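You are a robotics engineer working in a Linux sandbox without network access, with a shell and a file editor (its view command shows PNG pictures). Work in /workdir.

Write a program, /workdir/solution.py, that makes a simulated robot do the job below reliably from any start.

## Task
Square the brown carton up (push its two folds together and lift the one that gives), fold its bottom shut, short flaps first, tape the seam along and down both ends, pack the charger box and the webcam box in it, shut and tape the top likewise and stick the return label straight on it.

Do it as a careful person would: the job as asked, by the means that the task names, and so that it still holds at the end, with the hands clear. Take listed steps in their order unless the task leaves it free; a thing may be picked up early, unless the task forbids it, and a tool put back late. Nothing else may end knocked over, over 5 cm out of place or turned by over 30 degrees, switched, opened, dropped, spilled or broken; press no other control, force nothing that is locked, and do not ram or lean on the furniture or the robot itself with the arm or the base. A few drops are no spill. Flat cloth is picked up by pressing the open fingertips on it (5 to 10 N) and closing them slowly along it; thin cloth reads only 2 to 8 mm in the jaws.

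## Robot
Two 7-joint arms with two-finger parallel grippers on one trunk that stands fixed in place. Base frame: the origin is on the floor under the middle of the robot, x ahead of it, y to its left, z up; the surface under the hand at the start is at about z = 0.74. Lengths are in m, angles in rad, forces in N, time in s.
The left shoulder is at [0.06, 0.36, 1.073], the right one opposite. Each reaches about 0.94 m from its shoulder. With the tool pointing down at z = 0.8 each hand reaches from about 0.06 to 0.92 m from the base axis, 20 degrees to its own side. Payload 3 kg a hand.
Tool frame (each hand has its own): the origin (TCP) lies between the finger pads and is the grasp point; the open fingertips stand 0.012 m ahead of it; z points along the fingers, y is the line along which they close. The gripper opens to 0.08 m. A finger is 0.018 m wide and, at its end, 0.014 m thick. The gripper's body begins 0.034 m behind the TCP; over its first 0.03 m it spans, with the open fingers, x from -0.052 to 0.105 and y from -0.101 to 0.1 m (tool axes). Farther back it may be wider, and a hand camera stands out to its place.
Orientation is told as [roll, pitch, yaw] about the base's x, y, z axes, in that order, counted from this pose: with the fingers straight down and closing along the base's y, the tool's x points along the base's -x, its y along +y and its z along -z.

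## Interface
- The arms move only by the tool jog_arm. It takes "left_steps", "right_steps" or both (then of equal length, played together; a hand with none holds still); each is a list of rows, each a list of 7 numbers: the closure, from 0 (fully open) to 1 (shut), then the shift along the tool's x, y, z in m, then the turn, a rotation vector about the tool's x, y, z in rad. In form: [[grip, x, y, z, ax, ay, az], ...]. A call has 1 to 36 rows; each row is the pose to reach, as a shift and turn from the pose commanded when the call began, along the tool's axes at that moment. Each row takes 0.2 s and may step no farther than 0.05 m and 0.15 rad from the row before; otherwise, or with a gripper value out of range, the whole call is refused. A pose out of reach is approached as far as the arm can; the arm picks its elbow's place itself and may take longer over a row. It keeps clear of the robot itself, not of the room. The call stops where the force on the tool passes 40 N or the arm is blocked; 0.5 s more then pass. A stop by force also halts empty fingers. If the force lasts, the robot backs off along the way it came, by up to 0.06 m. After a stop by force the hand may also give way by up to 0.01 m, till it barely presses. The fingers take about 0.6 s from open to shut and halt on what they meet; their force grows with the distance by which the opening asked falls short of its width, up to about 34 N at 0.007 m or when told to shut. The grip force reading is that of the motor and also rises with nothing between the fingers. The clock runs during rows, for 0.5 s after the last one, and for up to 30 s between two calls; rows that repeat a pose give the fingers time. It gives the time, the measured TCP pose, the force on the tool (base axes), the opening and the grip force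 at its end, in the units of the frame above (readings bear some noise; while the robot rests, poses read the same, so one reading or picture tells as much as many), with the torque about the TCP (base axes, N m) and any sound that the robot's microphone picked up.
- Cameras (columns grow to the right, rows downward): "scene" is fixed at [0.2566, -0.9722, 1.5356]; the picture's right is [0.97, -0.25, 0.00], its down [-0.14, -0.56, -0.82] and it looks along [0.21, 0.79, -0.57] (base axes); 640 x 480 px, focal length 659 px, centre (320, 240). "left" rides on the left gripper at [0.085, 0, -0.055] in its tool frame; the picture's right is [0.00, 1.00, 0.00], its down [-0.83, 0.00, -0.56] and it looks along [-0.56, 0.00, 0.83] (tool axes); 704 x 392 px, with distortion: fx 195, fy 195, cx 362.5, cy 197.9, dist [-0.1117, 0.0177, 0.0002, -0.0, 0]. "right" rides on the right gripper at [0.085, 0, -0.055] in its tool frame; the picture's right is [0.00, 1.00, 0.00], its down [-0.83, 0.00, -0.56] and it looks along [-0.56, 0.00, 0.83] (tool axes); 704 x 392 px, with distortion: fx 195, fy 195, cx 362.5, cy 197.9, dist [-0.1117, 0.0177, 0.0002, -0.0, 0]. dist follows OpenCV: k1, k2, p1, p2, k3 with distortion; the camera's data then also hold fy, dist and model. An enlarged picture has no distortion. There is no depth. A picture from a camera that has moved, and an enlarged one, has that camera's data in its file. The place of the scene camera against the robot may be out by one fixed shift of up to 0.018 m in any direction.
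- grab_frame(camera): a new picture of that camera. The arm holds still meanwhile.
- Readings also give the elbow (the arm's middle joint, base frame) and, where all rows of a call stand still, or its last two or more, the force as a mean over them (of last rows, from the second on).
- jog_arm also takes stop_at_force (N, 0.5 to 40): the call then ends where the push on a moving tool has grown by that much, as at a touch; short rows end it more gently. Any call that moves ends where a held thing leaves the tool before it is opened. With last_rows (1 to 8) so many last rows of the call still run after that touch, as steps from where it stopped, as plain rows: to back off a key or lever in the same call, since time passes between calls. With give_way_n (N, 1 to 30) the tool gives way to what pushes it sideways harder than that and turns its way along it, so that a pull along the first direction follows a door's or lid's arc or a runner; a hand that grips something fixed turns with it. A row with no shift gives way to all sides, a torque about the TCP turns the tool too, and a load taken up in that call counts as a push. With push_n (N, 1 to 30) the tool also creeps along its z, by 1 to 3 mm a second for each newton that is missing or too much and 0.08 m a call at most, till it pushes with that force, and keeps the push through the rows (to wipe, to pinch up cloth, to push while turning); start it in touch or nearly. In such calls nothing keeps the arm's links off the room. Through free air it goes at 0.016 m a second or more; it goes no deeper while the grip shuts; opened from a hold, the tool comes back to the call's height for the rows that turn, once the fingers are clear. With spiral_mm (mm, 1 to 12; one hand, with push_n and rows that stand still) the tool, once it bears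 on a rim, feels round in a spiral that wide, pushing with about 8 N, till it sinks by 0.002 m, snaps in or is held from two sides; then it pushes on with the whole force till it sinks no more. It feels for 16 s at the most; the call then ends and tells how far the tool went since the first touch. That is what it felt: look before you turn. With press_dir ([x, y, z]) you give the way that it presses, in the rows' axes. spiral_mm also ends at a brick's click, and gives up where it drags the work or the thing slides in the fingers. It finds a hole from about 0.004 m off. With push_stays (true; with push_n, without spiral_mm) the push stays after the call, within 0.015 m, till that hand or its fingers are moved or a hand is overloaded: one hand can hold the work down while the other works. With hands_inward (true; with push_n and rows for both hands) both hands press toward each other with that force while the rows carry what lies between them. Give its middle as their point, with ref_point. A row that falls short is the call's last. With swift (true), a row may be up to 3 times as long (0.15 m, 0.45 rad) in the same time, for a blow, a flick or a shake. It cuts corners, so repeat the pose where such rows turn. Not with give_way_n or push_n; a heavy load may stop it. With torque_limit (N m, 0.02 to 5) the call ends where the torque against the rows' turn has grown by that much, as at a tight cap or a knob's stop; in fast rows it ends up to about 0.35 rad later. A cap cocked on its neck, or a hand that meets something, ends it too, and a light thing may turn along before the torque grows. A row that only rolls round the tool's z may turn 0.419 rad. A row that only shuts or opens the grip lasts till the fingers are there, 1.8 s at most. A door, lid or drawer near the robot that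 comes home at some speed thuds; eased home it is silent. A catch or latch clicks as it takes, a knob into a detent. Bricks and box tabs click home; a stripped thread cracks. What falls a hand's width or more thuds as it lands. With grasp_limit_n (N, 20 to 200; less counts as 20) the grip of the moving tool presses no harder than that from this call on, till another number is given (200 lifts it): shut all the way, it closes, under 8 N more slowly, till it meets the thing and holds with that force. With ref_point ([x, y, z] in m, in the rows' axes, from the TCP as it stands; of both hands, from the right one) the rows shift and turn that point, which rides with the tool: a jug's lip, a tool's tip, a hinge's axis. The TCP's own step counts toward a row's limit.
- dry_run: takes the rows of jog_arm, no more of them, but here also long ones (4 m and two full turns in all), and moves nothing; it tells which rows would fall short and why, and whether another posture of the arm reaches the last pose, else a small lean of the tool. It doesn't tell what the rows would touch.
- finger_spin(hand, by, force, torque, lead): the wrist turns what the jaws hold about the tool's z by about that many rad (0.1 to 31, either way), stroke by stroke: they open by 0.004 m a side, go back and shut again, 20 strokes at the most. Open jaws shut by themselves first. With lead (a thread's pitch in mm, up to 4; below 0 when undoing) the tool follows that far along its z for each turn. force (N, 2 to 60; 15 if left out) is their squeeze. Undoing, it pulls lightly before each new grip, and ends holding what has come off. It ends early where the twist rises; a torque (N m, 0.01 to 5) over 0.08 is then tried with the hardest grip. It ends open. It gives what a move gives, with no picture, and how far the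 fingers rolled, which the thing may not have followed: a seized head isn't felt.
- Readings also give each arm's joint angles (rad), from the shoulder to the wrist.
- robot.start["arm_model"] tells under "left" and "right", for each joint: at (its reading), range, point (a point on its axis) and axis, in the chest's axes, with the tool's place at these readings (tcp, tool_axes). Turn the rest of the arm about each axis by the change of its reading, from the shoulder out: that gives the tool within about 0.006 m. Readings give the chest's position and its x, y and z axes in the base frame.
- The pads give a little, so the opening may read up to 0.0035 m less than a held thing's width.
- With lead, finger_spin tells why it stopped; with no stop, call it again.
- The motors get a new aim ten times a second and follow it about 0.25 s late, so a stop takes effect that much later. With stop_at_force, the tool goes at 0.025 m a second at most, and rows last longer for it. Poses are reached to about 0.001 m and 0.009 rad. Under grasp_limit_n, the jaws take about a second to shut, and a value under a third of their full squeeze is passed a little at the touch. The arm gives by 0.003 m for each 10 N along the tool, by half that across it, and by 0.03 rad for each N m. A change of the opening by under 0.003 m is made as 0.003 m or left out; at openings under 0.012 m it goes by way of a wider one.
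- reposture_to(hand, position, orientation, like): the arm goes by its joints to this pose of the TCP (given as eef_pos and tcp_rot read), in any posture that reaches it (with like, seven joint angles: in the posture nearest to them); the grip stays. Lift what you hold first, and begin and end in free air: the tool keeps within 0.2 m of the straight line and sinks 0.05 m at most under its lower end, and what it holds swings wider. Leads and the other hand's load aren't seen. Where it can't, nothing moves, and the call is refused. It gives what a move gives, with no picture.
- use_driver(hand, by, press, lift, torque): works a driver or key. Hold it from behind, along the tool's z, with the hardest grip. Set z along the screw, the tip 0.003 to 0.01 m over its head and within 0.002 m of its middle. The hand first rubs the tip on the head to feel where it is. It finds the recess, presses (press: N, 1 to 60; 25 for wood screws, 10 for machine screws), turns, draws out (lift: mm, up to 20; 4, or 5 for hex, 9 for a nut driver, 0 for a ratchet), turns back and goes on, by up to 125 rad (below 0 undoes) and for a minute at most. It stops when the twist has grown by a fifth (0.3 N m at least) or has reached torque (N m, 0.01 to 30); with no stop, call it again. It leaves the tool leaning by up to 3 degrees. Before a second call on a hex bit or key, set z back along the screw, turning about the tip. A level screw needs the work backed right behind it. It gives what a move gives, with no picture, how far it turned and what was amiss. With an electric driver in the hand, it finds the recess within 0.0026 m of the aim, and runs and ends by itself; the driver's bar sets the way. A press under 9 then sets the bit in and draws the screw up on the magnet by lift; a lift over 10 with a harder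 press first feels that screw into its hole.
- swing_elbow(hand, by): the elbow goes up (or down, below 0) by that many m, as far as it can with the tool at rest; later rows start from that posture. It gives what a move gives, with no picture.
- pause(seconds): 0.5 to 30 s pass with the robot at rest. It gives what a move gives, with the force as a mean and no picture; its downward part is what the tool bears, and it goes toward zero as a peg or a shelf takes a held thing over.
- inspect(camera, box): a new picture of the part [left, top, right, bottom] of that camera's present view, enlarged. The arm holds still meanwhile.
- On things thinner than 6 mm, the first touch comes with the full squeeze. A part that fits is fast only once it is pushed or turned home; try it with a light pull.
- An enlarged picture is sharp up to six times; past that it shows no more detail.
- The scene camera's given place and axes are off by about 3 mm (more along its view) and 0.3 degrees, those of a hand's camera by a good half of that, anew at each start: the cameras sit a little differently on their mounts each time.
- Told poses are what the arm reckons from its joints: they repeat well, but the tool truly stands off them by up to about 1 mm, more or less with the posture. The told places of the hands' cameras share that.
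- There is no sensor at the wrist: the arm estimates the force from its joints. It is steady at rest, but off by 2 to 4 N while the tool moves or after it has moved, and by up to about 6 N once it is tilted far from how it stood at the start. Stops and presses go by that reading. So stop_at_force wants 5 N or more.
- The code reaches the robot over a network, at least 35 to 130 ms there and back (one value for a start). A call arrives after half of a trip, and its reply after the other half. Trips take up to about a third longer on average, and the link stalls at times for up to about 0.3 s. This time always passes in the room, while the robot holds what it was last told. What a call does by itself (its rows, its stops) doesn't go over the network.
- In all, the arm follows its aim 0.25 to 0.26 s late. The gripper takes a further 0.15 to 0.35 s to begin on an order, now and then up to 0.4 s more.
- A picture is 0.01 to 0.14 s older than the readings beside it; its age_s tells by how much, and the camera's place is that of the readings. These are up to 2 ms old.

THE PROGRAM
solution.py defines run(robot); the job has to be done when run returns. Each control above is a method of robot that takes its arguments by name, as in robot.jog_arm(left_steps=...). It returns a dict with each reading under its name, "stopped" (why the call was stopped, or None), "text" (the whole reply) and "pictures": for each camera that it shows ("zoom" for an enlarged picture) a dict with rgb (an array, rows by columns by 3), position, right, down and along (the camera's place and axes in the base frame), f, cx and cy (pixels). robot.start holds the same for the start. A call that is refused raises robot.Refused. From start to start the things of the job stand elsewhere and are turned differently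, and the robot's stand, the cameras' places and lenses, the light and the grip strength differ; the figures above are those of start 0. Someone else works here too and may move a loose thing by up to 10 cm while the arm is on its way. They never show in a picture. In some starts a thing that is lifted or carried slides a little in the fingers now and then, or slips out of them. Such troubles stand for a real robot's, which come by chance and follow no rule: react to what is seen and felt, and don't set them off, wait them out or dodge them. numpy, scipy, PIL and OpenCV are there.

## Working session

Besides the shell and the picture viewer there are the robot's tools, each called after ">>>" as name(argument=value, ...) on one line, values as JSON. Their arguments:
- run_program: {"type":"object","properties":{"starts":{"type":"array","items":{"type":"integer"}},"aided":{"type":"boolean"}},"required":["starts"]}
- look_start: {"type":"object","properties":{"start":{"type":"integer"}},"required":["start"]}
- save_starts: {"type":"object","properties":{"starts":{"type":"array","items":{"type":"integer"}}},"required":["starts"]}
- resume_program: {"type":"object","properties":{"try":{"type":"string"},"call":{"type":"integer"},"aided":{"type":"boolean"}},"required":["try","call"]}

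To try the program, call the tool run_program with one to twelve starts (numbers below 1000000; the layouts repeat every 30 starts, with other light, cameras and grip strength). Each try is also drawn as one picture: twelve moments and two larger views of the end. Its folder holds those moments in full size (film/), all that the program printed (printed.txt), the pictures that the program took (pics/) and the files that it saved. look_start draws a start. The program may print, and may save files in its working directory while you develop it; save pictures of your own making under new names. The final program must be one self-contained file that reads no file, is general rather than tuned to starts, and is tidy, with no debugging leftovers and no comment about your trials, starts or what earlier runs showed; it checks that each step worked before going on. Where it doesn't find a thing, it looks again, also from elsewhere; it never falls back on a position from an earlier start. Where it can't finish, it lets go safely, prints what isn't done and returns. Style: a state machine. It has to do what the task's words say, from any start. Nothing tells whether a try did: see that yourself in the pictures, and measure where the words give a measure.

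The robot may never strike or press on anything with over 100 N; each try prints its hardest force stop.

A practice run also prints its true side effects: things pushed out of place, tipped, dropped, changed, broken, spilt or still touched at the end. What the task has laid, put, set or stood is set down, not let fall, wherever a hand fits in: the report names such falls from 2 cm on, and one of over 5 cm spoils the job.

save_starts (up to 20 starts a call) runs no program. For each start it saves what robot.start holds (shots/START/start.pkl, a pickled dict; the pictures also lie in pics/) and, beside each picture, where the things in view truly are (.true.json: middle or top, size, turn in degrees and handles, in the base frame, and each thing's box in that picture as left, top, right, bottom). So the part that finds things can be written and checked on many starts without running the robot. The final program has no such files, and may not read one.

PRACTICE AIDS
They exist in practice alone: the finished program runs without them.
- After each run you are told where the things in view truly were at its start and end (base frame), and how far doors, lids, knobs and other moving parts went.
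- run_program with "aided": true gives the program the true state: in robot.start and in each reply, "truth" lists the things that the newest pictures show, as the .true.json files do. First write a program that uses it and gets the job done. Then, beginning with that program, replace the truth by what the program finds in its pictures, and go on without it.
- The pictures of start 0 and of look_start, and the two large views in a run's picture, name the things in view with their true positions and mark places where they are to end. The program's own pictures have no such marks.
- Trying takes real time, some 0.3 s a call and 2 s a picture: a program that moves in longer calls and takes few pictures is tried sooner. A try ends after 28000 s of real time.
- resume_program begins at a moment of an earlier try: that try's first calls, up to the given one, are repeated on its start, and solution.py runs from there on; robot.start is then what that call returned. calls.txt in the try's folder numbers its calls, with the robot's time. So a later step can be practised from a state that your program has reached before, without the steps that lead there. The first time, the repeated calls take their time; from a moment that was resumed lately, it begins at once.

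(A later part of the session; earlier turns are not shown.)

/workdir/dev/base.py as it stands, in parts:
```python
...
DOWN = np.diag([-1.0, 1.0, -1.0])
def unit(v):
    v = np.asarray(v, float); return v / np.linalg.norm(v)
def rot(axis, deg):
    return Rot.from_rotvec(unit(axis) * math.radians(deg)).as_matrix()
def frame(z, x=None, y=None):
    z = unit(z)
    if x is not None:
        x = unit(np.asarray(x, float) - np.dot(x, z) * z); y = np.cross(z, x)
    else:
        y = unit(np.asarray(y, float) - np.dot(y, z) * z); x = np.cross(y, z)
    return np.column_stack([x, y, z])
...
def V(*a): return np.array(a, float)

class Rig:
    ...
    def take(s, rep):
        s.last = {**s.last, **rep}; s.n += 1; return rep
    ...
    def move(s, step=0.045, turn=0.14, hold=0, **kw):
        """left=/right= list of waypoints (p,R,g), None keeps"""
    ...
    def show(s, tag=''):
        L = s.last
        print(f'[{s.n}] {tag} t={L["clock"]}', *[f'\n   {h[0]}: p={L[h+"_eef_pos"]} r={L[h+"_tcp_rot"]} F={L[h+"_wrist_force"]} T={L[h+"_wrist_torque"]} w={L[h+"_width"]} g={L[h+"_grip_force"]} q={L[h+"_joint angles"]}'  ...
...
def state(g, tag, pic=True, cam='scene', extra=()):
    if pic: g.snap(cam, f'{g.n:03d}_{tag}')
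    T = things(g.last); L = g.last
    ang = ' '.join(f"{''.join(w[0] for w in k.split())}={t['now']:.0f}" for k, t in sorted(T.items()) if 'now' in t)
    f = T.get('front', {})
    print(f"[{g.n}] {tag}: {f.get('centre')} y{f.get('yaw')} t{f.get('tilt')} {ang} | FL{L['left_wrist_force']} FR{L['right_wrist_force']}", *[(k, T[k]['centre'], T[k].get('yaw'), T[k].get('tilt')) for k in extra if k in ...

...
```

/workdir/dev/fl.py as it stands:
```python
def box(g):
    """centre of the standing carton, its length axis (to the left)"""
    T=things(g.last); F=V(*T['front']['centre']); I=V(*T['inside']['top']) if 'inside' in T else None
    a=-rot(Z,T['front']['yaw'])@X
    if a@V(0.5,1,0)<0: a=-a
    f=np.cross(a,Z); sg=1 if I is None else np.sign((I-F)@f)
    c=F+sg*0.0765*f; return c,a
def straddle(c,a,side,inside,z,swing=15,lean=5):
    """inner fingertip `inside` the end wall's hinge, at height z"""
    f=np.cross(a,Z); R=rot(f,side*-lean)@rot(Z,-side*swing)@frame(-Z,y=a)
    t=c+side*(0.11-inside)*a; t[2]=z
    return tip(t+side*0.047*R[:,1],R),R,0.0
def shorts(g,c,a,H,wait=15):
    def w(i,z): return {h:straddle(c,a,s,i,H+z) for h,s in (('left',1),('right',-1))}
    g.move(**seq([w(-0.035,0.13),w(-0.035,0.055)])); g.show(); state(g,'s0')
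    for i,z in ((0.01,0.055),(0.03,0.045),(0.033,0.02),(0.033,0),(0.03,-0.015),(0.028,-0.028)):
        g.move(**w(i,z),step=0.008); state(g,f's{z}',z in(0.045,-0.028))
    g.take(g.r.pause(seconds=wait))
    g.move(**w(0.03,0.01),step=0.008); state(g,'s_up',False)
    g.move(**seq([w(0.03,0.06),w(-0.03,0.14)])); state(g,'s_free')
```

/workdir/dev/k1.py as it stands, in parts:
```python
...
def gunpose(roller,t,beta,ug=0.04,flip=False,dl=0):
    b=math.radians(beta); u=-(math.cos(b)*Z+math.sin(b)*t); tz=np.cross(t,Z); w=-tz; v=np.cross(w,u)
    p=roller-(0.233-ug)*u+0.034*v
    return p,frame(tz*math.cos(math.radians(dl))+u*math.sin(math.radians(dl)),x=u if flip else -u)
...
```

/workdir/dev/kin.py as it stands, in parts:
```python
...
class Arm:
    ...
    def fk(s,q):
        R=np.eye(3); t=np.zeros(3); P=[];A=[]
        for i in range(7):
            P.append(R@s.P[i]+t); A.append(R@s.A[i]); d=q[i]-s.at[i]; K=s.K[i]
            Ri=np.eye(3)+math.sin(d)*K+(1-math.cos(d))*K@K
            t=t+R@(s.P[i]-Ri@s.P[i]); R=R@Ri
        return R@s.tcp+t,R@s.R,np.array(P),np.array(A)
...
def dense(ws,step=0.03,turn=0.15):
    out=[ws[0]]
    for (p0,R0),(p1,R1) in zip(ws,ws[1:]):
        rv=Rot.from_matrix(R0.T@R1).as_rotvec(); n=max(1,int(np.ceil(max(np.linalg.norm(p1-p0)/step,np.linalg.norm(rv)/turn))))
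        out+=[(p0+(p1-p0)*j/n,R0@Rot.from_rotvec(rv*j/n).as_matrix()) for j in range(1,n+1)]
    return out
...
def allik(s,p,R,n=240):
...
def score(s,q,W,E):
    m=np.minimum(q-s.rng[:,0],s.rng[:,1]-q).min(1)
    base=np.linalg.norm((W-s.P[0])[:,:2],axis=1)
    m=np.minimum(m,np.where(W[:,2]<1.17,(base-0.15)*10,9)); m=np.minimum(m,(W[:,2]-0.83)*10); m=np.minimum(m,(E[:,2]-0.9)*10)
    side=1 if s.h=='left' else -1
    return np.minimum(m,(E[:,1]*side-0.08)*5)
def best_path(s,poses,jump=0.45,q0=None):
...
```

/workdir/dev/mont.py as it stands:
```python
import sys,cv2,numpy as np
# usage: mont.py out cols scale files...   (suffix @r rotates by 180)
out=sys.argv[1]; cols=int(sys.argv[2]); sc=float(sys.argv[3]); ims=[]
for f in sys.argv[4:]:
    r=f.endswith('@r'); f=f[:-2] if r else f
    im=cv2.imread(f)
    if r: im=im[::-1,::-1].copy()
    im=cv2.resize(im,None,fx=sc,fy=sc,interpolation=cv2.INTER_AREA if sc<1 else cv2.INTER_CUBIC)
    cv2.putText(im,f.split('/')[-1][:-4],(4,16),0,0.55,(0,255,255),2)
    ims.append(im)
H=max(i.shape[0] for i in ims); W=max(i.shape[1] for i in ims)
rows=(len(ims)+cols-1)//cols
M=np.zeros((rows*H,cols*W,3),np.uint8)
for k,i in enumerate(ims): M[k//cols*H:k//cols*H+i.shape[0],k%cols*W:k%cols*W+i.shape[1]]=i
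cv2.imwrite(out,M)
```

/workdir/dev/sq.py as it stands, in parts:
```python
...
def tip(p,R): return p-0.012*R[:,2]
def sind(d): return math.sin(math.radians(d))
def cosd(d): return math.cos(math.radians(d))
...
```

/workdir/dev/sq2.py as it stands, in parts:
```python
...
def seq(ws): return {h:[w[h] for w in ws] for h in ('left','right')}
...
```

>>> resume_program(try="runs/019_start16", call=38, aided=true)

```text
start 16: the program ran to its end; ended at 113 s after 18 calls; force stops 1, the hardest at 40 N; side effects: none; picture: runs/020_start16/film.png
truly, at the start (base frame, m): brown carton middle [0.47, -0.055, 0.742], turned -90.0 degrees; charger box middle [0.385, 0.165, 0.758], turned -86.0 degrees; brown carton inside top [0.425, -0.055, 0.818], turned -90.0 degrees; webcam box middle [0.491, 0.202, 0.76], turned 108.0 degrees; return label middle [0.65, 0.185, 0.815], turned -90.0 degrees; carton leaflet middle [0.759, -0.13, 0.882], turned -90.0 degrees; brown carton back top flap middle [0.559, -0.205, 0.751], turned to 0.0 degrees (shut 90.0, open 0.0); brown carton front top flap middle [0.559, -0.055, 0.742], turned to 0.0 degrees (shut 90.0, open 0.0); brown carton back wall middle [0.47, -0.205, 0.751], turned to 178.0 degrees (shut 90.0, open 0.0); brown carton left top flap middle [0.555, -0.02, 0.748], turned to 0.0 degrees (shut 90.0, open 0.0); label feeder middle [0.676, 0.185, 0.777], turned -90.0 degrees; brown carton right top flap middle [0.555, -0.24, 0.744], turned to -0.0 degrees (shut 90.0, open 0.0); brown carton left wall middle [0.47, -0.02, 0.748], turned to 2.0 degrees (shut 90.0, open 0.0); brown carton right wall middle [0.47, -0.24, 0.744], turned to 2.0 degrees (shut 90.0, open 0.0); brown carton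 back bottom flap middle [0.381, -0.205, 0.751], turned to 0.0 degrees (shut 90.0, open 0.0); brown carton front bottom flap middle [0.381, -0.055, 0.742], turned to 0.0 degrees (shut 90.0, open 0.0)
truly, at the end (base frame, m): brown carton middle [0.4, -0.118, 0.866], turned -91.0 degrees; charger box middle [0.385, 0.165, 0.758], turned -86.0 degrees; brown carton inside top [0.476, -0.119, 0.911], turned -91.0 degrees; webcam box middle [0.491, 0.202, 0.76], turned 108.0 degrees; return label middle [0.65, 0.185, 0.815], turned -90.0 degrees; brown carton back bottom flap middle [0.553, -0.123, 0.955], turned to 0.0 degrees (shut 90.0, open 0.0); brown carton front bottom flap middle [0.4, -0.118, 0.955], turned to 0.0 degrees (shut 90.0, open 0.0); brown carton left bottom flap middle [0.477, -0.046, 0.916], turned to 86.0 degrees (shut 90.0, open 0.0); brown carton right bottom flap middle [0.476, -0.194, 0.915], turned to 86.9 degrees (shut 90.0, open 0.0); brown carton back wall middle [0.553, -0.123, 0.866], turned to 90.9 degrees (shut 90.0, open 0.0); brown carton right wall middle [0.474, -0.232, 0.866], turned to 89.1 degrees (shut 90.0, open 0.0); brown carton left wall middle [0.479, -0.008, 0.866], turned to 89.1 degrees (shut 90.0, open 0.0); brown carton back top flap middle [0.553, -0.123, 0.778], turned to 0.9 degrees (shut 90.0, open 0.0); brown carton front top flap middle [0.4, -0.118, 0.778], turned to 0.9 degrees (shut 90.0, open 0.0); brown carton right top flap middle [0.474, -0.232, 0.782], turned to -0.0 degrees (shut 90.0, open 0.0); brown carton left top flap middle [0.479, -0.008, 0.782], turned to 0.0 degrees (shut 90.0, open 0.0)
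truly, parts that move: brown carton back top flap turns from 90 (shut) to 0 (open) degrees: 0 at the start, 0 to 1.7 on the way, 0.9 at the end; brown carton front top flap turns from 90 (shut) to 0 (open) degrees: 0 at the start, 0 to 1 on the way, 0.9 at the end; brown carton back wall turns from 90 (shut) to 0 (open) degrees: 178 at the start, 45.2 to 178 on the way, 90.9 at the end; brown carton left top flap turns from 90 (shut) to 0 (open) degrees: 0 at the start, 0 to 0 on the way, 0 at the end; brown carton right top flap turns from 90 (shut) to 0 (open) degrees: -0 at the start, -0 to -0 on the way, -0 at the end; brown carton left wall turns from 90 (shut) to 0 (open) degrees: 2 at the start, 2 to 134.8 on the way, 89.1 at the end; brown carton right wall turns from 90 (shut) to 0 (open) degrees: 2 at the start, 2 to 134.8 on the way, 89.1 at the end; brown carton back bottom flap turns from 90 (shut) to 0 (open) degrees: 0 at the start, 0 to 0 on the way, 0 at the end
[2] go: [0.401, -0.12, 0.866] y-91.0 t90 bbf=0 bw=89 fbf=0 ftf=0 lbf=0 ltf=0 lw=91 rbf=0 rtf=-0 rw=91 | FL[3.7, -0.9, 0.6] FR[0.6, 1.4, 1.2]
[ 0.47748835 -0.12133511  0.866     ] [0.01745241 0.9998477  0.        ]
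[3]  t=84.2 
   l: p=[0.4938, 0.0695, 0.9764] r=[-0.085, -0.026, -0.279] F=[1.4, 1.4, 1.1] T=[0.06, 0.34, -0.14] w=0.0795 g=0.1 q=[-0.279, 0.04, 0.855, 2.316, 0.065, 0.75, 0.248] 
   r: p=[0.4877, -0.3125, 0.977] r=[0.085, -0.023, 0.244] F=[-0.3, 0.5, 0.5] T=[-0.01, -0.03, 0.02] w=0.08 g=0.0 q=[0.85, -0.3, -0.777, 2.581, -0.173, 0.775, -0.026]
[4] s0: [0.401, -0.12, 0.866] y-91.0 t90 bbf=0 btf=1 bw=89 fbf=0 lbf=0 ltf=0 lw=91 rbf=0 rtf=-0 rw=91 | FL[1.4, 1.4, 1.1] FR[-0.3, 0.5, 0.5]
[5] s0.055: [0.401, -0.121, 0.869] y-91.0 t90 bbf=0 btf=1 bw=90 fbf=0 ftf=0 lbf=21 ltf=0 lw=90 rbf=21 rtf=-0 rw=90 | FL[0.5, 5.7, -1.6] FR[0.2, -3.5, -0.7]
[7] s0.045: [0.401, -0.118, 0.866] y-91.0 t90 bbf=0 btf=1 bw=90 fbf=0 ftf=1 lbf=42 ltf=0 lw=90 rbf=42 rtf=-0 rw=90 | FL[0.3, 3.9, -2.6] FR[0.2, -4.3, 0.7]
[8] s0.02: [0.401, -0.118, 0.866] y-91.0 t90 bbf=0 btf=1 bw=90 fbf=0 ftf=0 lbf=64 ltf=0 lw=90 rbf=62 rtf=-0 rw=90 | FL[3.6, -2.1, 4.1] FR[-0.4, 2.2, 6.4]
[9] s0: [0.401, -0.118, 0.866] y-91.0 t90 bbf=0 btf=1 bw=90 fbf=0 ftf=0 lbf=87 ltf=0 lw=90 rbf=86 rtf=-0 rw=90 | FL[-1.2, -4.9, 6.3] FR[-0.8, 3.9, 7.4]
[10] s-0.015: [0.4, -0.118, 0.866] y-91.0 t90 bbf=0 btf=1 bw=90 fbf=0 ftf=1 lbf=119 ltf=0 lw=90 rbf=120 rtf=-0 rw=90 | FL[1.8, -2.9, 4.7] FR[-0.3, 4.2, 6.3]
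[12] s-0.028: [0.4, -0.118, 0.866] y-91.0 t90 bbf=0 btf=1 bw=90 fbf=0 ftf=1 lbf=141 ltf=0 lw=89 rbf=143 rtf=-0 rw=90 | FL[1.4, -1.7, 3.7] FR[-0.8, 4.1, 5.7]
[14] s_up: [0.4, -0.118, 0.866] y-91.0 t90 bbf=0 btf=1 bw=91 fbf=0 ftf=1 lbf=86 ltf=0 lw=89 rbf=87 rtf=-0 rw=89 | FL[0.2, -1.0, -1.7] FR[-0.1, 2.3, -0.4]
[16] s_free: [0.4, -0.118, 0.866] y-91.0 t90 bbf=0 btf=1 bw=91 fbf=0 lbf=86 ltf=0 lw=89 rbf=87 rtf=-0 rw=89 | FL[0.8, -2.0, -2.5] FR[0.2, 1.7, -0.7]
```

```bash
cd /workdir; python3 dev/mont.py tmp/a.png 2 1 runs/020_start16/0*_s0.045.png runs/020_start16/0*_s-0.028.png runs/020_start16/0*_s_free.png runs/020_start16/top.png
```

```text
(no output)
```

View /workdir/tmp/a.png

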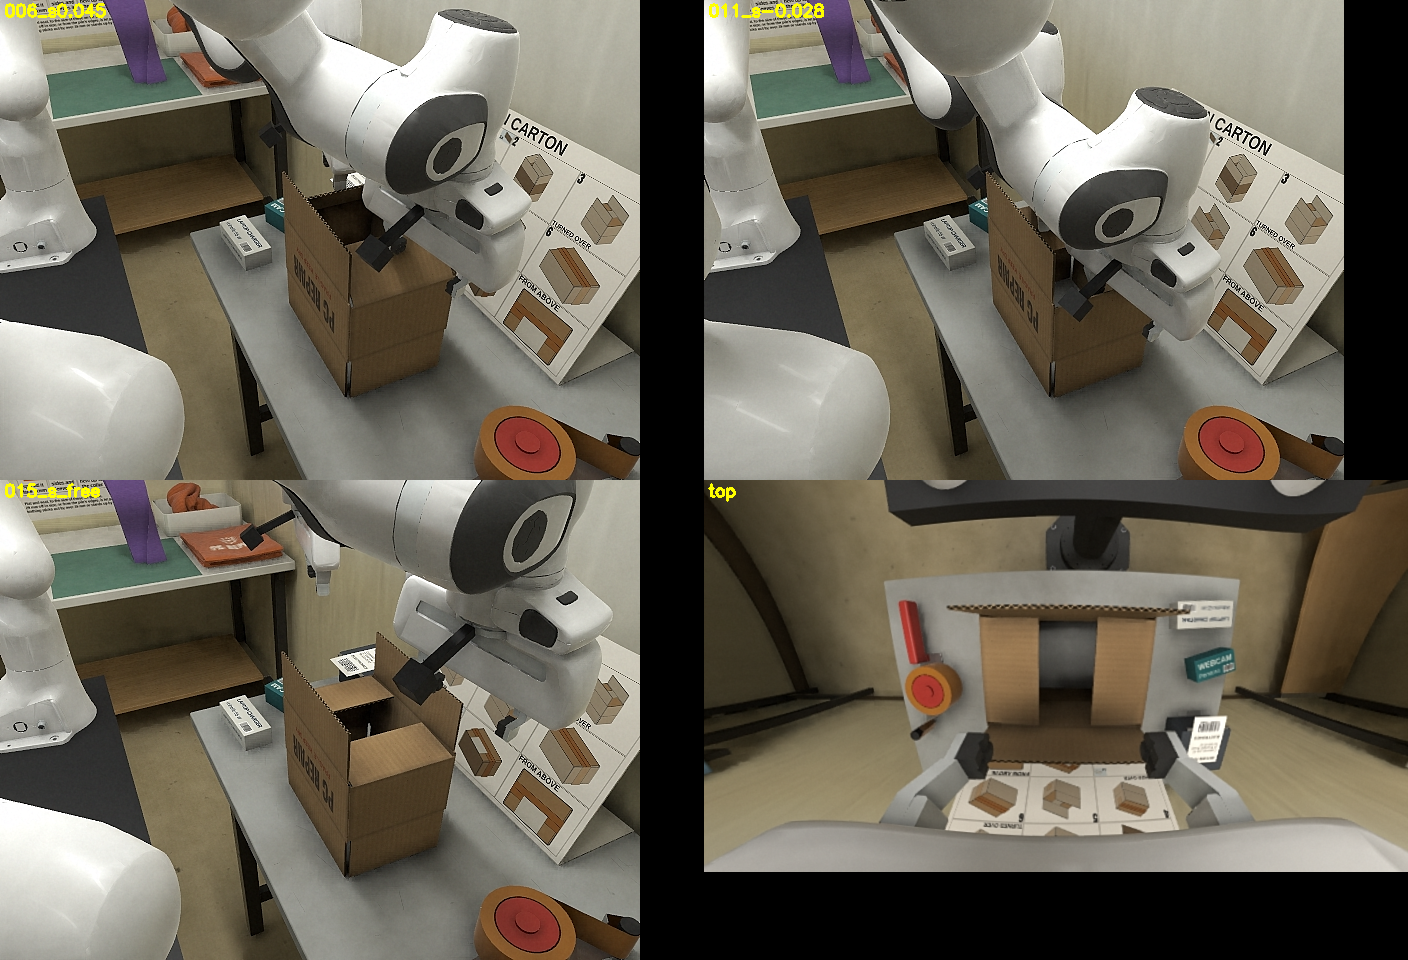

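```bash
cd /workdir
cat > dev/lay.py <<'EOF'
import json,glob,numpy as np
def layout(s):
    T={}
    for f in sorted(glob.glob(f'/workdir/shots/{s}/pics/*.true.json')):
        for t in json.load(open(f))['things']: T[t['name']]=t
    return T
if __name__=='__main__':
  for s in range(30):
    T=layout(s)
    if 'brown carton' in T:
        F=T['brown carton']; yaw=F['yaw']; y=np.radians(yaw); a=-np.array([np.cos(y),np.sin(y)]); c=np.array(F['centre'][:2])-0.075*a
    else:
        W=T['brown carton back wall']; ax=np.array(W['axis'][:2]); a=np.array([ax[1],-ax[0]]); yaw=np.degrees(np.arctan2(-a[1],-a[0])); c=np.array(W['centre'][:2])+0.075*a
    f=np.array([a[1],-a[0]])
    o=f"{s:2d} mid={c[0]:.2f},{c[1]:5.2f} yaw={yaw+90:4.0f}"
    for n in ('charger box','webcam box','label feeder','red tape gun','carton leaflet'):
        if n in T:
            d=np.array(T[n]['centre'][:2])-c; o+=f" |{n.split()[0][:1]} {d@f:5.2f} {d@a:5.2f} {(T[n]['yaw']-yaw+180)%360-180:4.0f}"
        else: o+=' |'+' '*18
    print(o, T['red tape gun']['handles'][0][:2] if 'red tape gun' in T else '')
EOF
python3 dev/lay.py; cat > dev/k3.py <<'EOF'
from kin import *
from k1 import gunpose
a=Arm('right')
for dl,flip in ((0,False),(0,True),(20,False),(20,True),(35,True)):
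   pk=[]
   for h in (V(0.36,-0.53,0.769),V(0.41,-0.446,0.769),V(0.46,-0.36,0.769)):
        R=frame(-Z*math.cos(math.radians(dl))+X*math.sin(math.radians(dl)),x=X if flip else -X)
        pk.append(f"{best_path(a,[(h+0.03*X,R),(h+0.03*X+0.04*Z,R)])[0]:.2f}")
   print('dl',dl,flip,'pick',*pk)
   for yaw in (150,165,180,200):
    t=rot(Z,yaw)@Y
    res=[]; best=None
    for c in (V(0.40,-0.2,0),V(0.45,-0.12,0),V(0.50,-0.08,0)):
      for H in (0.107,0.18):
        top=c+V(0,0,0.74+H); k=dict(flip=flip,dl=dl,ug=0.03)
        ws=[gunpose(top-0.125*t-0.05*Z,t,-15,**k),gunpose(top-0.125*t+0.0125*Z,t,-10,**k),gunpose(top+0.0125*Z,t,10,**k),gunpose(top+0.125*t+0.0125*Z,t,55,**k),gunpose(top+0.125*t-0.06*Z,t,55,**k),gunpose(top+0.135*t-0.06*Z,t,25,**k)]
        sc,Q,E=best_path(a,dense(ws,0.05,0.25))
        res.append(f'{sc:.2f}' if E is not None else f'-{Q}-')
        if E is not None and best is None: best=(Q[0],Q[-4])
    print('   ',yaw,*res, *(best or []),flush=True)
EOF
cd dev; python3 k3.py 2>&1 | tail -26
```

```text
 0 mid=0.52,-0.11 yaw=  21 |c  0.03  0.29  165 |w  0.17  0.21  119 |l  0.31  0.18  -25 |                   |c  0.26 -0.12  -21 
 1 mid=0.51,-0.22 yaw=  -2 |c -0.13  0.27  -12 |w  0.05  0.29  102 |                   |                   |c  0.24 -0.02    2 
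 2 mid=0.42,-0.23 yaw=   0 |c -0.10  0.30  106 |w  0.05  0.28 -134 |l  0.21  0.32    0 |r  0.03 -0.30   92 |c  0.29 -0.00    0 [0.361, -0.546]
 3 mid=0.50,-0.09 yaw= -11 |c -0.18  0.29 -113 |w -0.03  0.36   68 |l  0.11  0.35   11 |r  0.06 -0.28  103 |c  0.25  0.06   11 [0.411, -0.397]
 4 mid=0.46,-0.18 yaw=  -5 |c -0.13  0.28 -166 |w  0.02  0.31  -28 |l  0.17  0.33    9 |r  0.02 -0.26  102 |c  0.25  0.02    4 [0.36, -0.468]
 5 mid=0.39,-0.22 yaw=  15 |c  0.02  0.28  154 |w  0.16  0.26  -98 |l  0.32  0.22  -33 |r -0.01 -0.27   75 |c  0.29 -0.16  -13 [0.353, -0.496]
 6 mid=0.53,-0.19 yaw=  -3 |c -0.19  0.24  164 |w -0.07  0.27  114 |l  0.10  0.27    8 |                   |c  0.22 -0.02    4 
 7 mid=0.49,-0.10 yaw=   5 |c -0.03  0.28  -76 |w  0.15  0.30   36 |l  0.32  0.30    2 |r  0.03 -0.26   77 |c  0.31 -0.01   -6 [0.447, -0.36]
 8 mid=0.54,-0.19 yaw=  -1 |c -0.17  0.28 -170 |w  0.02  0.30   -9 |l  0.19  0.30    0 |r -0.02 -0.29   95 |c  0.22  0.01    1 [0.423, -0.501]
 9 mid=0.44,-0.14 yaw=  -6 |c -0.11  0.29   -5 |w  0.01  0.33  156 |l  0.15  0.34    6 |r  0.05 -0.28   98 |c  0.27  0.04    6 [0.361, -0.446]
10 mid=0.48,-0.21 yaw=  18 |c  0.07  0.34  153 |w  0.21  0.26  -98 |l  0.36  0.23  -15 |r  0.02 -0.30   76 |c  0.30 -0.07  -18 [0.495, -0.507]
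11 mid=0.47,-0.19 yaw=  -5 |c -0.14  0.27  137 |w  0.02  0.28    1 |l  0.15  0.31    6 |r -0.00 -0.28   98 |c  0.24  0.03    6 [0.348, -0.488]
12 mid=0.50,-0.24 yaw=  -7 |c -0.16  0.34  -75 |w -0.09  0.24 -118 |l  0.05  0.33   19 |                   |c  0.26 -0.02    7 
13 mid=0.47,-0.23 yaw=   0 |c -0.07  0.26 -101 |w  0.09  0.25    0 |l  0.21  0.32    0 |r  0.03 -0.30   92 |c  0.29 -0.00    0 [0.411, -0.547]
14 mid=0.48,-0.14 yaw=  17 |c -0.02  0.27  -98 |w  0.17  0.26  169 |l  0.32  0.23  -11 |r -0.06 -0.28   71 |c  0.26 -0.11  -16 [0.402, -0.441]
15 mid=0.44,-0.21 yaw=   1 |c -0.07  0.35  138 |w  0.05  0.29 -180 |l  0.15  0.35   -1 |                   |c  0.26  0.05   -3 
16 mid=0.47,-0.13 yaw=   0 |c -0.08  0.30    4 |w  0.02  0.33 -162 |l  0.21  0.32    0 |                   |c  0.29 -0.00    0 
17 mid=0.39,-0.14 yaw=   1 |c  0.01  0.31   10 |w  0.10  0.28  168 |l  0.27  0.30   11 |r  0.04 -0.27   93 |c  0.32  0.00   -2 [0.338, -0.434]
18 mid=0.42,-0.13 yaw=   0 |c -0.09  0.33   -6 |w  0.02  0.37  -82 |l  0.21  0.32    0 |                   |c  0.29 -0.00    0 
19 mid=0.41,-0.06 yaw= -10 |c -0.15  0.25   17 |w -0.02  0.26 -131 |l  0.15  0.31   17 |                   |c  0.28  0.03   11 
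20 mid=0.40,-0.16 yaw=  11 |c  0.02  0.30   89 |w  0.18  0.28  -27 |l  0.34  0.22   -1 |r -0.01 -0.30   70 |c  0.30 -0.08  -11 [0.358, -0.464]
21 mid=0.50,-0.19 yaw= -18 |c -0.13  0.30  172 |w  0.01  0.31  -80 |                   |r  0.12 -0.25  106 |c  0.29  0.10   17 [0.445, -0.481]
22 mid=0.46,-0.20 yaw=   6 |c -0.03  0.31  175 |w  0.10  0.33 -120 |l  0.24  0.29  -10 |                   |c  0.29 -0.01   -6 
23 mid=0.58,-0.11 yaw= -45 |c -0.09  0.30   -5 |w  0.01  0.30  -94 |                   |r  0.06 -0.30   96 |c  0.32 -0.01    0 [0.325, -0.317]
24 mid=0.41,-0.13 yaw= -11 |c -0.14  0.27   15 |w  0.08  0.29   62 |l  0.20  0.36   15 |r  0.10 -0.27   92 |c  0.30  0.07   10 [0.355, -0.41]
25 mid=0.38,-0.26 yaw=   8 |c -0.02  0.33 -158 |w  0.15  0.29 -111 |                   |r  0.05 -0.29   82 |c  0.30 -0.01  -13 [0.373, -0.553]
26 mid=0.47,-0.23 yaw=   0 |c  0.02  0.25  -67 |w  0.04  0.34   90 |l  0.21  0.32    0 |r  0.03 -0.30   92 |c  0.29 -0.00    0 [0.411, -0.547]
27 mid=0.48,-0.11 yaw=  23 |c -0.01  0.33  153 |w  0.07  0.26  -13 |l  0.31  0.19   -9 |r -0.09 -0.25   80 |c  0.25 -0.13  -23 [0.408, -0.421]
28 mid=0.43,-0.19 yaw=   1 |c -0.10  0.28  -83 |w  0.03  0.32 -167 |l  0.19  0.30  -10 |r  0.01 -0.29   87 |c  0.28  0.01   -1 [0.348, -0.492]
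29 mid=0.42,-0.18 yaw=   0 |c -0.08  0.29    4 |w  0.05  0.31   33 |l  0.21  0.32    0 |                   |c  0.29 -0.00    0 
142 9.296148609072336e-05
dl 0 False pick 0.37 0.43 0.55
    150 0.70 0.70 0.67 0.77 -0- -0- [0.29 0.78 0.03 1.51 1.02 2.09 0.98] [ 0.56  0.66 -0.95  2.33  0.25  2.07 -1.37]
    165 0.86 0.71 0.58 0.70 -0- -0- [0.27 0.81 0.2  1.46 0.82 2.15 0.98] [-0.8   0.58  0.48  2.08 -0.14  2.13 -0.77]
    180 0.74 0.60 0.54 0.55 -0- -0- [0.23 0.84 0.4  1.48 0.61 2.18 0.98] [-0.51  0.69  0.36  1.82 -0.29  2.26 -0.92]
    200 0.63 0.48 0.48 0.34 -0- -0- [0.19 0.85 0.63 1.58 0.34 2.23 0.95] [-0.25  0.86  0.32  1.51 -0.56  2.38 -1.13]
dl 0 True pick 0.37 0.42 0.55
    150 0.53 0.59 0.55 0.61 -0- -0- [ 0.27  0.78  0.05  1.51  1.01  2.09 -2.16] [-1.8   1.2   1.22  2.33 -0.27  2.09 -3.12]
    165 0.46 0.54 0.50 0.57 -0- -0- [ 0.26  0.81  0.21  1.46  0.82  2.14 -2.16] [-1.5   1.26  1.21  2.03 -0.33  2.32 -3.17]
    180 0.38 0.44 0.41 0.49 -0- -0- [ 0.23  0.84  0.41  1.48  0.6   2.18 -2.16] [-1.2   1.34  1.22  1.73 -0.46  2.56 -3.26]
    200 0.18 0.14 0.14 0.09 -0- -0- [ 0.19  0.85  0.64  1.58  0.33  2.23 -2.19] [-0.83  1.54  1.38  1.33 -0.84  2.91 -3.46]
dl 20 False pick 0.49 0.51 0.57
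    150 0.61 0.63 0.65 0.65 -0- -0- [0.14 0.68 0.29 1.54 0.68 1.85 1.02] [ 0.79  0.91 -1.31  2.41  0.52  2.14 -1.56]
    165 0.82 0.85 0.69 0.74 -0- -0- [0.14 0.71 0.44 1.52 0.51 1.92 1.  ] [ 0.56  0.71 -1.03  2.16  0.33  2.06 -1.4 ]
    180 0.92 0.77 0.65 0.69 -0- -0- [0.11 0.74 0.62 1.56 0.32 1.97 0.98] [-0.28  0.55 -0.03  1.9  -0.01  2.07 -1.01]
    200 0.84 0.74 0.65 0.52 -0- -0- [0.09 0.73 0.81 1.69 0.11 2.03 0.9 ] [ 0.38  0.87 -0.62  1.54 -0.01  2.18 -1.47]
dl 20 True pick 0.49 0.51 0.57
    150 0.54 0.55 0.54 0.54 -0- -0- [ 0.2   0.67  0.22  1.54  0.71  1.87 -2.14] [ 1.06 -1.19 -1.8   2.46 -0.3   1.87 -3.1 ]
    165 0.48 0.55 0.53 0.59 -0- -0- [ 0.13  0.71  0.45  1.52  0.5   1.91 -2.14] [-1.73  1.25  1.31  2.16 -0.34  2.08 -3.14]
    180 0.41 0.48 0.45 0.53 -0- -0- [ 0.15  0.72  0.57  1.56  0.34  1.98 -2.19] [-1.4   1.32  1.3   1.84 -0.43  2.31 -3.22]
    200 0.26 0.34 0.26 0.35 -0- -0- [ 0.08  0.73  0.82  1.69  0.1   2.03 -2.23] [-0.97  1.46  1.37  1.4  -0.68  2.64 -3.38]
dl 35 True pick 0.36 0.32 0.33
    150 0.41 0.44 0.40 0.40 -0- -0- [ 0.07  0.6   0.44  1.6   0.46  1.69 -2.07] [ 0.83 -1.28 -1.72  2.58 -0.38  1.72 -3.02]
    165 0.50 0.55 0.54 0.60 -0- -0- [ 0.07  0.63  0.58  1.6   0.3   1.76 -2.11] [-1.92  1.23  1.38  2.28 -0.36  1.88 -3.14]
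    180 0.43 0.49 0.47 0.53 -0- -0- [ 0.04  0.64  0.75  1.66  0.14  1.81 -2.16] [-1.57  1.29  1.36  1.96 -0.42  2.09 -3.22]
    200 0.30 0.38 0.32 0.40 0.28 -0- [-0.04  0.65  0.99  1.81 -0.06  1.85 -2.23] [-1.12  1.43  1.4   1.5  -0.61  2.42 -3.34]
```

```bash
cd /workdir; cat > dev/col.py <<'EOF'
from kin import *
def line(p,q,r,n): return [(*(p+(q-p)*k/max(n-1,1)),r) for k in range(n)]
def hand_spheres(gap=0.08):
    s=[]
    for y in np.linspace(-0.075,0.075,6): s+=[(0,y,-0.062,0.030),(0,y,-0.08,0.032)]
    for sg in (1,-1): s+=[(0,sg*(gap/2+0.007),0.003,0.01),(0,sg*(gap/2+0.012),-0.02,0.013)]
    s+=[(-0.036,0,-0.068,0.018),(-0.036,0,-0.095,0.02),(-0.055,0,-0.125,0.025),(0.085,0,-0.055,0.022),(0.06,0,-0.075,0.012),(0.04,0,-0.095,0.012)]
    s+=[(0,0,z,0.047) for z in (-0.13,-0.17,-0.21,-0.25)]
    return np.array(s)
def place(S,p,R): return np.c_[S[:,:3]@R.T+p,S[:,3]]
def arm_spheres(arm,q):
    p,R,P,A=arm.fk(q); S,E,W=P[0],P[3],P[4]
    u=A[2]*np.sign(A[2]@(E-S)); f=A[4]*np.sign(A[4]@(W-E))
    s=line(S-0.3*Z,S,0.075,5)+line(S-0.06*A[1],S+0.06*A[1],0.065,2)+line(S+0.1*u,S+0.29*u,0.063,4)+line(E-0.06*A[3],E+0.06*A[3],0.062,2)
    s+=line(W-0.36*f,W-0.2*f,0.06,4)+line(W-0.15*f,W-0.06*f,0.05,2)+line(W-0.06*A[5],W+0.06*A[5],0.055,3)+line(W-0.1*f-0.06*A[5],W-0.1*f+0.06*A[5],0.04,2)
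    return np.array(s)
def gun_spheres():
    s=[(u,0,0,0.018) for u in np.linspace(-0.05,0.05,5)]+[(0.233,-0.034,w,0.013) for w in (-0.015,0.015)]+[(0.2,-0.02,0,0.022)]
    s+=[(0.125+0.036*math.cos(t),0.017+0.036*math.sin(t),0,0.03) for t in np.linspace(0,2*math.pi,9)[:-1]]
    return np.array(s)
def gunframe(roller,t,beta):
    b=math.radians(beta); u=-(math.cos(b)*Z+math.sin(b)*t); w=-np.cross(t,Z); v=np.cross(w,u)
    return roller-0.233*u+0.034*v,np.column_stack([u,v,w])
def dist(A,B): return (np.linalg.norm(A[:,None,:3]-B[None,:,:3],axis=2)-A[:,None,3]-B[None,:,3]).min()
def leaf_clear(S,c=V(0.759,-0.13,0),f=X):
    d=(S[:,:3]-c)@f; side=np.abs((S[:,:3]-c)@np.cross(Z,f))-0.21
    a=V(-0.078,0.74); b=V(0.07,1.023); P=np.c_[d,S[:,2]]; k=np.clip((P-a)@(b-a)/((b-a)@(b-a)),0,1)
    e=np.linalg.norm(P-a-k[:,None]*(b-a),axis=1)
    return (np.hypot(e,np.maximum(side,0))-S[:,3]).min()
def options(arm,p,R,gap=0.08,extra=None,n=60,marg=0.25):
    q,W,E=allik(arm,p,R,n); m=score(arm,q,W,E); k=np.where((m>marg)&(q[:,1]>-0.9)&(np.abs(q[:,2])<1.7))[0]
    H=place(hand_spheres(gap),p,R)
    if extra is not None: H=np.vstack([H,extra])
    if len(k)>10: k=k[np.linspace(0,len(k)-1,10).astype(int)]
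    return [(m[i],q[i],np.vstack([arm_spheres(arm,q[i]),H])) for i in k]
EOF
cat > dev/k4.py <<'EOF'
from col import *
from k1 import gunpose
import itertools
Ra,La=Arm('right'),Arm('left'); G=gun_spheres()
def holdpose(c,a,pos,az,lean,camup):
    f=np.cross(a,Z); h=-a*math.cos(math.radians(az))+f*math.sin(math.radians(az))
    z=h*math.sin(math.radians(lean))-Z*math.cos(math.radians(lean)); R=frame(z,x=h if camup else -h)
    return c+pos*a-0.012*z,R
for yaw in (0,-20,-40,-60):
  for cx,cy in ((0.42,-0.2),(0.44,-0.12),(0.45,-0.04)):
    a=rot(Z,yaw)@Y; t=-a; row=[]
    for H in (0.107,0.18):
      c=V(cx,cy,0.74+H); Ro=[]
      for roller,beta in ((c+0.125*a-0.05*Z,-10),(c+0.085*a+0.0125*Z,-5)):
        Ro.append(options(Ra,*gunpose(roller,t,beta,0.03,False,15),0.022,place(G,*gunframe(roller,t,beta))))
      if not all(Ro): row.append('noreach'); continue
      lf=min(max(leaf_clear(o[2]) for o in r) for r in Ro)
      best=[]
      for az,lean,camup in ((0,0,False),(60,45,True),(60,60,True),(45,50,True),(60,20,False),(75,55,True)):
        Lo=options(La,*holdpose(c,a,-0.06,az,lean,camup))
        if not Lo: best.append('  --- '); continue
        best.append(f'{max(min(max(dist(l[2],o[2]) for o in r) for r in Ro) for l in Lo):6.3f}')
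      row.append(f'leaf {lf:.3f} '+' '.join(best))
    print(yaw,cx,cy,' || '.join(row),flush=True)
EOF
cd dev; python3 k4.py 2>&1 | tail -26
```

```text
142 9.296148609072336e-05
0 0.42 -0.2 leaf 0.116 -0.035  0.007  0.010 -0.028 -0.016  0.026 || leaf 0.151 -0.026  0.007  0.010 -0.028 -0.007  0.026
0 0.44 -0.12 leaf 0.099 -0.007  0.007  0.010 -0.031  0.002  0.026 || leaf 0.134 -0.019  0.007  0.010 -0.023  0.025  0.026
0 0.45 -0.04 noreach || noreach
-20 0.42 -0.2 leaf 0.067 -0.007  0.007   ---  -0.028  0.009  0.026 || leaf 0.106  0.003  0.016  0.010  0.007  0.033  0.026
-20 0.44 -0.12 leaf 0.049  0.034  0.007   ---   0.007  0.033  0.026 || leaf 0.092  0.036  0.016  0.010  0.007  0.033  0.026
-20 0.45 -0.04 leaf 0.040  0.006  0.007   ---   0.007  0.033  0.026 || leaf 0.086 -0.001  0.016   ---   0.007  0.033  0.026
-40 0.42 -0.2 leaf 0.049  0.034  0.016   ---   0.007  0.033  0.026 || leaf 0.093  0.036  0.016  0.010  0.007  0.033  0.026
-40 0.44 -0.12 leaf 0.032  0.036  0.016   ---   0.007  0.033   ---  || leaf 0.080  0.036  0.016  0.010  0.007  0.033  0.026
-40 0.45 -0.04 leaf 0.023  0.036  0.016  0.010  0.007  0.033   ---  || leaf 0.075  0.036  0.016  0.010  0.007  0.033  0.026
-60 0.42 -0.2 leaf 0.066  0.036  0.016  0.010  0.007  0.033  0.026 || leaf 0.105  0.036  0.016  0.010  0.007  0.033  0.026
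-60 0.44 -0.12 leaf 0.048  0.036  0.016  0.010  0.007  0.033  0.026 || leaf 0.092  0.036  0.016  0.010  0.007  0.033  0.026
-60 0.45 -0.04 leaf 0.039  0.036  0.016  0.010  0.007  0.033  0.026 || leaf 0.084  0.036  0.016  0.010  0.007  0.033  0.026
```

```bash
cd /workdir; cat >> dev/fl.py <<'EOF'
def carry(g,c,a,c2,a2,tipz):
    def w(c,a,z,grip):
        f=np.cross(a,Z); R=frame(-Z,y=a)
        return {h:(V(*(c+s*0.11175*a-s*0.04*f)[:2],tipz+z),R,grip) for h,s in (('left',1),('right',-1))}
    g.move(**seq([w(c,a,0.05,0.4),w(c,a,-0.014,0.4)]))
    g.move(**w(c,a,-0.014,1.0)); state(g,'pinch',False); print(g.last['left_width'],g.last['right_width'])
    g.move(**seq([w(c+(c2-c)*u,unit(a+(a2-a)*u),-0.008,1.0) for u in np.linspace(0,1,7)]+[w(c2,a2,-0.014,1.0)]),step=0.02); state(g,'carried',False)
    g.move(**w(c2,a2,-0.014,0.4))
    g.move(**w(c2,a2,0.05,0.4))
def longs(g,c,a,H,wait=10):
    f=np.cross(a,Z)
    def w(lat,z,lean=30):
        o={}
        for h,s in (('left',-1),('right',1)):
            R=frame(-s*f*sind(lean)-Z*cosd(lean),x=s*f); t=c+s*lat*f; t[2]=H+z
            o[h]=(tip(t+0.008*R[:,0],R),R,1.0)
        return o
    g.move(left=(g.cmd['left'][0]+0.05*a+0.03*Z,),right=(g.cmd['right'][0]-0.05*a+0.03*Z,))
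    up=w(0.105,0.14); g.move(left=(c-0.1*f+0.14*a+(H+0.16-c[2])*Z,*up['left'][1:]),right=[(c+0.05*f-0.16*a+(H+0.16-c[2])*Z,rot(Z,60)@DOWN),(c+0.1*f-0.12*a+(H+0.16-c[2])*Z,*up['right'][1:])])
    g.move(**seq([up,w(0.105,0.06)])); g.show(); state(g,'l0')
    arc=lambda p:(lambda s:w(0.075-s*sind(p)+TH*cosd(p),s*cosd(p)+TH*sind(p)))(np.interp(p,[0,90],[0.058,0.04]))
    for ps in ((0,10,20),(30,45,60),(75,90)):
        g.move(**seq([arc(p) for p in ps]),step=0.008); state(g,f'l{ps[-1]}',ps[-1]==90)
    g.take(g.r.pause(seconds=wait))
    g.move(**seq([w(0.05,0.03),w(0.08,0.09)]),step=0.012); state(g,'l_free')
def hold(g,c,a,H,pos=-0.06):
    R=frame(-Z,x=-a); t=c+pos*a; t[2]=H+TH
    g.move(left=[(tip(t+0.09*Z,R),R,0.38),(tip(t+0.05*Z,R),)])
    g.move(left=(tip(t+0.001*Z,R),),step=0.008); state(g,'hold0',False)
    g.move(left=(tip(t-0.003*Z,R),),step=0.008); state(g,'hold')
EOF
cat > dev/e6.py <<'EOF'
def run(robot):
    g=Rig(robot)
    g.move(left=(V(0.45,0.1,1.1),DOWN,0.0),right=(V(0.45,-0.33,1.1),DOWN,0.0)); state(g,'go')
    c,a=box(g); c2=V(0.44,-0.12,c[2]); a2=rot(Z,-30)@Y
    carry(g,c,a,c2,a2,0.989); c,a=box(g); print(c,a)
    shorts(g,c,a,0.9135)
    c,a=box(g); print(c,a)
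    longs(g,c,a,0.917)
    g.move(right=(V(0.45,-0.42,1.05),rot(Z,60)@DOWN))
    c,a=box(g); print(c,a)
    hold(g,c,a,0.917)
    g.show()
EOF
cat dev/base.py dev/sq.py dev/sq2.py dev/fl.py dev/e6.py > solution.py
```

```text
(no output)
```

>>> resume_program(try="runs/019_start16", call=38, aided=true)

```text
start 16: the program ran to its end; ended at 157 s after 38 calls; force stops 0; side effects: return carton back bottom is still touched; return carton front bottom is still touched; picture: runs/021_start16/film.png
truly, at the start (base frame, m): brown carton middle [0.47, -0.055, 0.742], turned -90.0 degrees; charger box middle [0.385, 0.165, 0.758], turned -86.0 degrees; brown carton inside top [0.425, -0.055, 0.818], turned -90.0 degrees; webcam box middle [0.491, 0.202, 0.76], turned 108.0 degrees; return label middle [0.65, 0.185, 0.815], turned -90.0 degrees; carton leaflet middle [0.759, -0.13, 0.882], turned -90.0 degrees; brown carton back top flap middle [0.559, -0.205, 0.751], turned to 0.0 degrees (shut 90.0, open 0.0); brown carton front top flap middle [0.559, -0.055, 0.742], turned to 0.0 degrees (shut 90.0, open 0.0); brown carton back wall middle [0.47, -0.205, 0.751], turned to 178.0 degrees (shut 90.0, open 0.0); brown carton left top flap middle [0.555, -0.02, 0.748], turned to 0.0 degrees (shut 90.0, open 0.0); label feeder middle [0.676, 0.185, 0.777], turned -90.0 degrees; brown carton right top flap middle [0.555, -0.24, 0.744], turned to -0.0 degrees (shut 90.0, open 0.0); brown carton left wall middle [0.47, -0.02, 0.748], turned to 2.0 degrees (shut 90.0, open 0.0); brown carton right wall middle [0.47, -0.24, 0.744], turned to 2.0 degrees (shut 90.0, open 0.0); brown carton back bottom flap middle [0.381, -0.205, 0.751],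 turned to 0.0 degrees (shut 90.0, open 0.0); brown carton front bottom flap middle [0.381, -0.055, 0.742], turned to 0.0 degrees (shut 90.0, open 0.0)
truly, at the end (base frame, m): brown carton middle [0.373, -0.079, 0.866], turned -120.0 degrees; charger box middle [0.385, 0.165, 0.758], turned -86.0 degrees; brown carton inside top [0.44, -0.117, 0.911], turned -120.0 degrees; return label middle [0.65, 0.185, 0.815], turned -90.0 degrees; brown carton right bottom flap middle [0.403, -0.183, 0.913], turned to 89.6 degrees (shut 90.0, open 0.0); brown carton back bottom flap middle [0.472, -0.139, 0.918], turned to 88.8 degrees (shut 90.0, open 0.0); brown carton front bottom flap middle [0.407, -0.098, 0.918], turned to 89.1 degrees (shut 90.0, open 0.0); brown carton right wall middle [0.384, -0.215, 0.866], turned to 88.9 degrees (shut 90.0, open 0.0); brown carton back wall middle [0.505, -0.158, 0.866], turned to 91.1 degrees (shut 90.0, open 0.0); brown carton left bottom flap middle [0.476, -0.054, 0.913], turned to 89.7 degrees (shut 90.0, open 0.0); brown carton right top flap middle [0.384, -0.215, 0.781], turned to -0.0 degrees (shut 90.0, open 0.0); brown carton back top flap middle [0.505, -0.157, 0.778], turned to 1.1 degrees (shut 90.0, open 0.0); brown carton left wall middle [0.495, -0.021, 0.866], turned to 88.9 degrees (shut 90.0, open 0.0); brown carton front top flap middle [0.374, -0.079, 0.778], turned to 1.3 degrees (shut 90.0, open 0.0); brown carton left top flap middle [0.495, -0.021, 0.782], turned to 0.0 degrees (shut 90.0, open 0.0); red tape gun middle [0.506, -0.425, 0.769], turned 2.0 degrees
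truly, parts that move: brown carton back top flap turns from 90 (shut) to 0 (open) degrees: 0 at the start, 0 to 1.3 on the way, 1.1 at the end; brown carton front top flap turns from 90 (shut) to 0 (open) degrees: 0 at the start, 0 to 1.4 on the way, 1.3 at the end; brown carton back wall turns from 90 (shut) to 0 (open) degrees: 178 at the start, 89.2 to 178 on the way, 91.1 at the end; brown carton left top flap turns from 90 (shut) to 0 (open) degrees: 0 at the start, 0 to 0 on the way, 0 at the end; brown carton right top flap turns from 90 (shut) to 0 (open) degrees: -0 at the start, -0 to -0 on the way, -0 at the end; brown carton left wall turns from 90 (shut) to 0 (open) degrees: 2 at the start, 2 to 90.8 on the way, 88.9 at the end; brown carton right wall turns from 90 (shut) to 0 (open) degrees: 2 at the start, 2 to 90.8 on the way, 88.9 at the end; brown carton back bottom flap turns from 90 (shut) to 0 (open) degrees: 0 at the start, 0 to 90.3 on the way, 88.8 at the end
bf=0 ftf=1 lbf=120 ltf=0 lw=89 rbf=119 rtf=-0 rw=89 | FL[-0.3, -2.6, 7.2] FR[1.1, 3.0, 6.5]
[17] s-0.028: [0.374, -0.079, 0.866] y-120.0 t90 bbf=0 btf=1 bw=91 fbf=0 ftf=1 lbf=142 ltf=0 lw=89 rbf=141 rtf=-0 rw=89 | FL[0.5, -2.4, 4.0] FR[0.9, 3.7, 5.8]
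[19] s_up: [0.373, -0.079, 0.866] y-120.0 t90 bbf=0 btf=1 bw=91 fbf=0 ftf=1 lbf=86 ltf=0 lw=89 rbf=86 rtf=-0 rw=89 | FL[0.4, -2.3, -3.0] FR[-1.5, 1.4, 0.2]
[21] s_free: [0.373, -0.079, 0.866] y-120.0 t90 bbf=0 btf=1 bw=91 fbf=0 lbf=86 ltf=0 lw=89 rbf=86 rtf=-0 rw=89 | FL[2.8, 0.4, 2.1] FR[0.2, 1.4, 0.0]
[ 0.43925094 -0.11725     0.866     ] [0.5       0.8660254 0.       ]
[25]  t=128.9 
   l: p=[0.3371, -0.0586, 0.9828] r=[-0.003, -0.525, -0.522] F=[2.0, -0.4, 0.2] T=[0.27, 0.3, -0.05] w=0.0 g=26.3 q=[-0.344, -0.668, 1.508, 2.562, 1.049, 0.361, -0.18] 
   r: p=[0.5421, -0.1751, 0.984] r=[-0.002, -0.53, 2.621] F=[-0.1, 2.2, -0.3] T=[-0.04, -0.03, 0.06] w=0.0 g=27.0 q=[2.147, -1.093, -1.604, 1.962, -0.606, 1.463, -1.792]
[26] l0: [0.373, -0.079, 0.866] y-120.0 t90 bbf=0 btf=1 bw=91 fbf=0 ftf=1 lbf=86 ltf=0 lw=89 rbf=86 rtf=-0 rw=89 | FL[2.0, -0.4, 0.2] FR[-0.1, 2.2, -0.3]
[27] l20: [0.374, -0.079, 0.866] y-120.0 t90 bbf=18 btf=1 bw=92 fbf=19 ftf=1 lbf=86 ltf=0 lw=88 rbf=86 rtf=-0 rw=88 | FL[-4.6, 3.1, 4.2] FR[4.4, 0.9, 4.4]
[28] l60: [0.373, -0.079, 0.866] y-120.0 t90 bbf=56 btf=1 bw=91 fbf=58 ftf=1 lbf=88 ltf=0 lw=89 rbf=88 rtf=-0 rw=89 | FL[1.0, -1.1, 7.2] FR[0.9, 2.8, 6.8]
[30] l90: [0.374, -0.079, 0.866] y-120.0 t90 bbf=90 btf=1 bw=91 fbf=90 ftf=1 lbf=90 ltf=0 lw=89 rbf=90 rtf=-0 rw=89 | FL[6.0, -3.3, 18.1] FR[-7.2, 3.7, 14.6]
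[33] l_free: [0.373, -0.079, 0.866] y-120.0 t90 bbf=53 btf=1 bw=91 fbf=53 ftf=1 lbf=88 ltf=0 lw=89 rbf=88 rtf=-0 rw=89 | FL[1.6, 1.1, 0.5] FR[1.0, 3.9, -2.7]
[ 0.43925094 -0.11725     0.866     ] [0.5       0.8660254 0.       ]
[36] hold0: [0.373, -0.079, 0.866] y-120.0 t90 bbf=85 btf=1 bw=91 fbf=85 ftf=1 lbf=90 ltf=0 lw=89 rbf=89 rtf=-0 rw=89 | FL[-0.5, 0.5, 8.0] FR[-0.8, 1.6, -0.4]
[38] hold: [0.373, -0.079, 0.866] y-120.0 t90 bbf=89 btf=1 bw=91 fbf=89 ftf=1 lbf=90 ltf=0 lw=89 rbf=90 rtf=-0 rw=89 | FL[0.5, 1.4, 7.5] FR[-0.9, 1.5, -0.4]
[38]  t=157.3 
   l: p=[0.4103, -0.1697, 0.9334] r=[-0.009, -0.002, 1.049] F=[0.5, 1.4, 7.5] T=[0.0, 0.15, -0.01] w=0.0486 g=0.1 q=[-1.105, -1.014, 1.813, 1.799, 1.054, 1.239, 1.442] 
   r: p=[0.4515, -0.4193, 1.0502] r=[0.004, 0.002, 1.046] F=[-0.9, 1.5, -0.4] T=[-0.13, -0.12, 0.02] w=0.0 g=26.3 q=[0.974, -0.846, -0.998, 2.525, -0.721, 1.262, -0.609]
```

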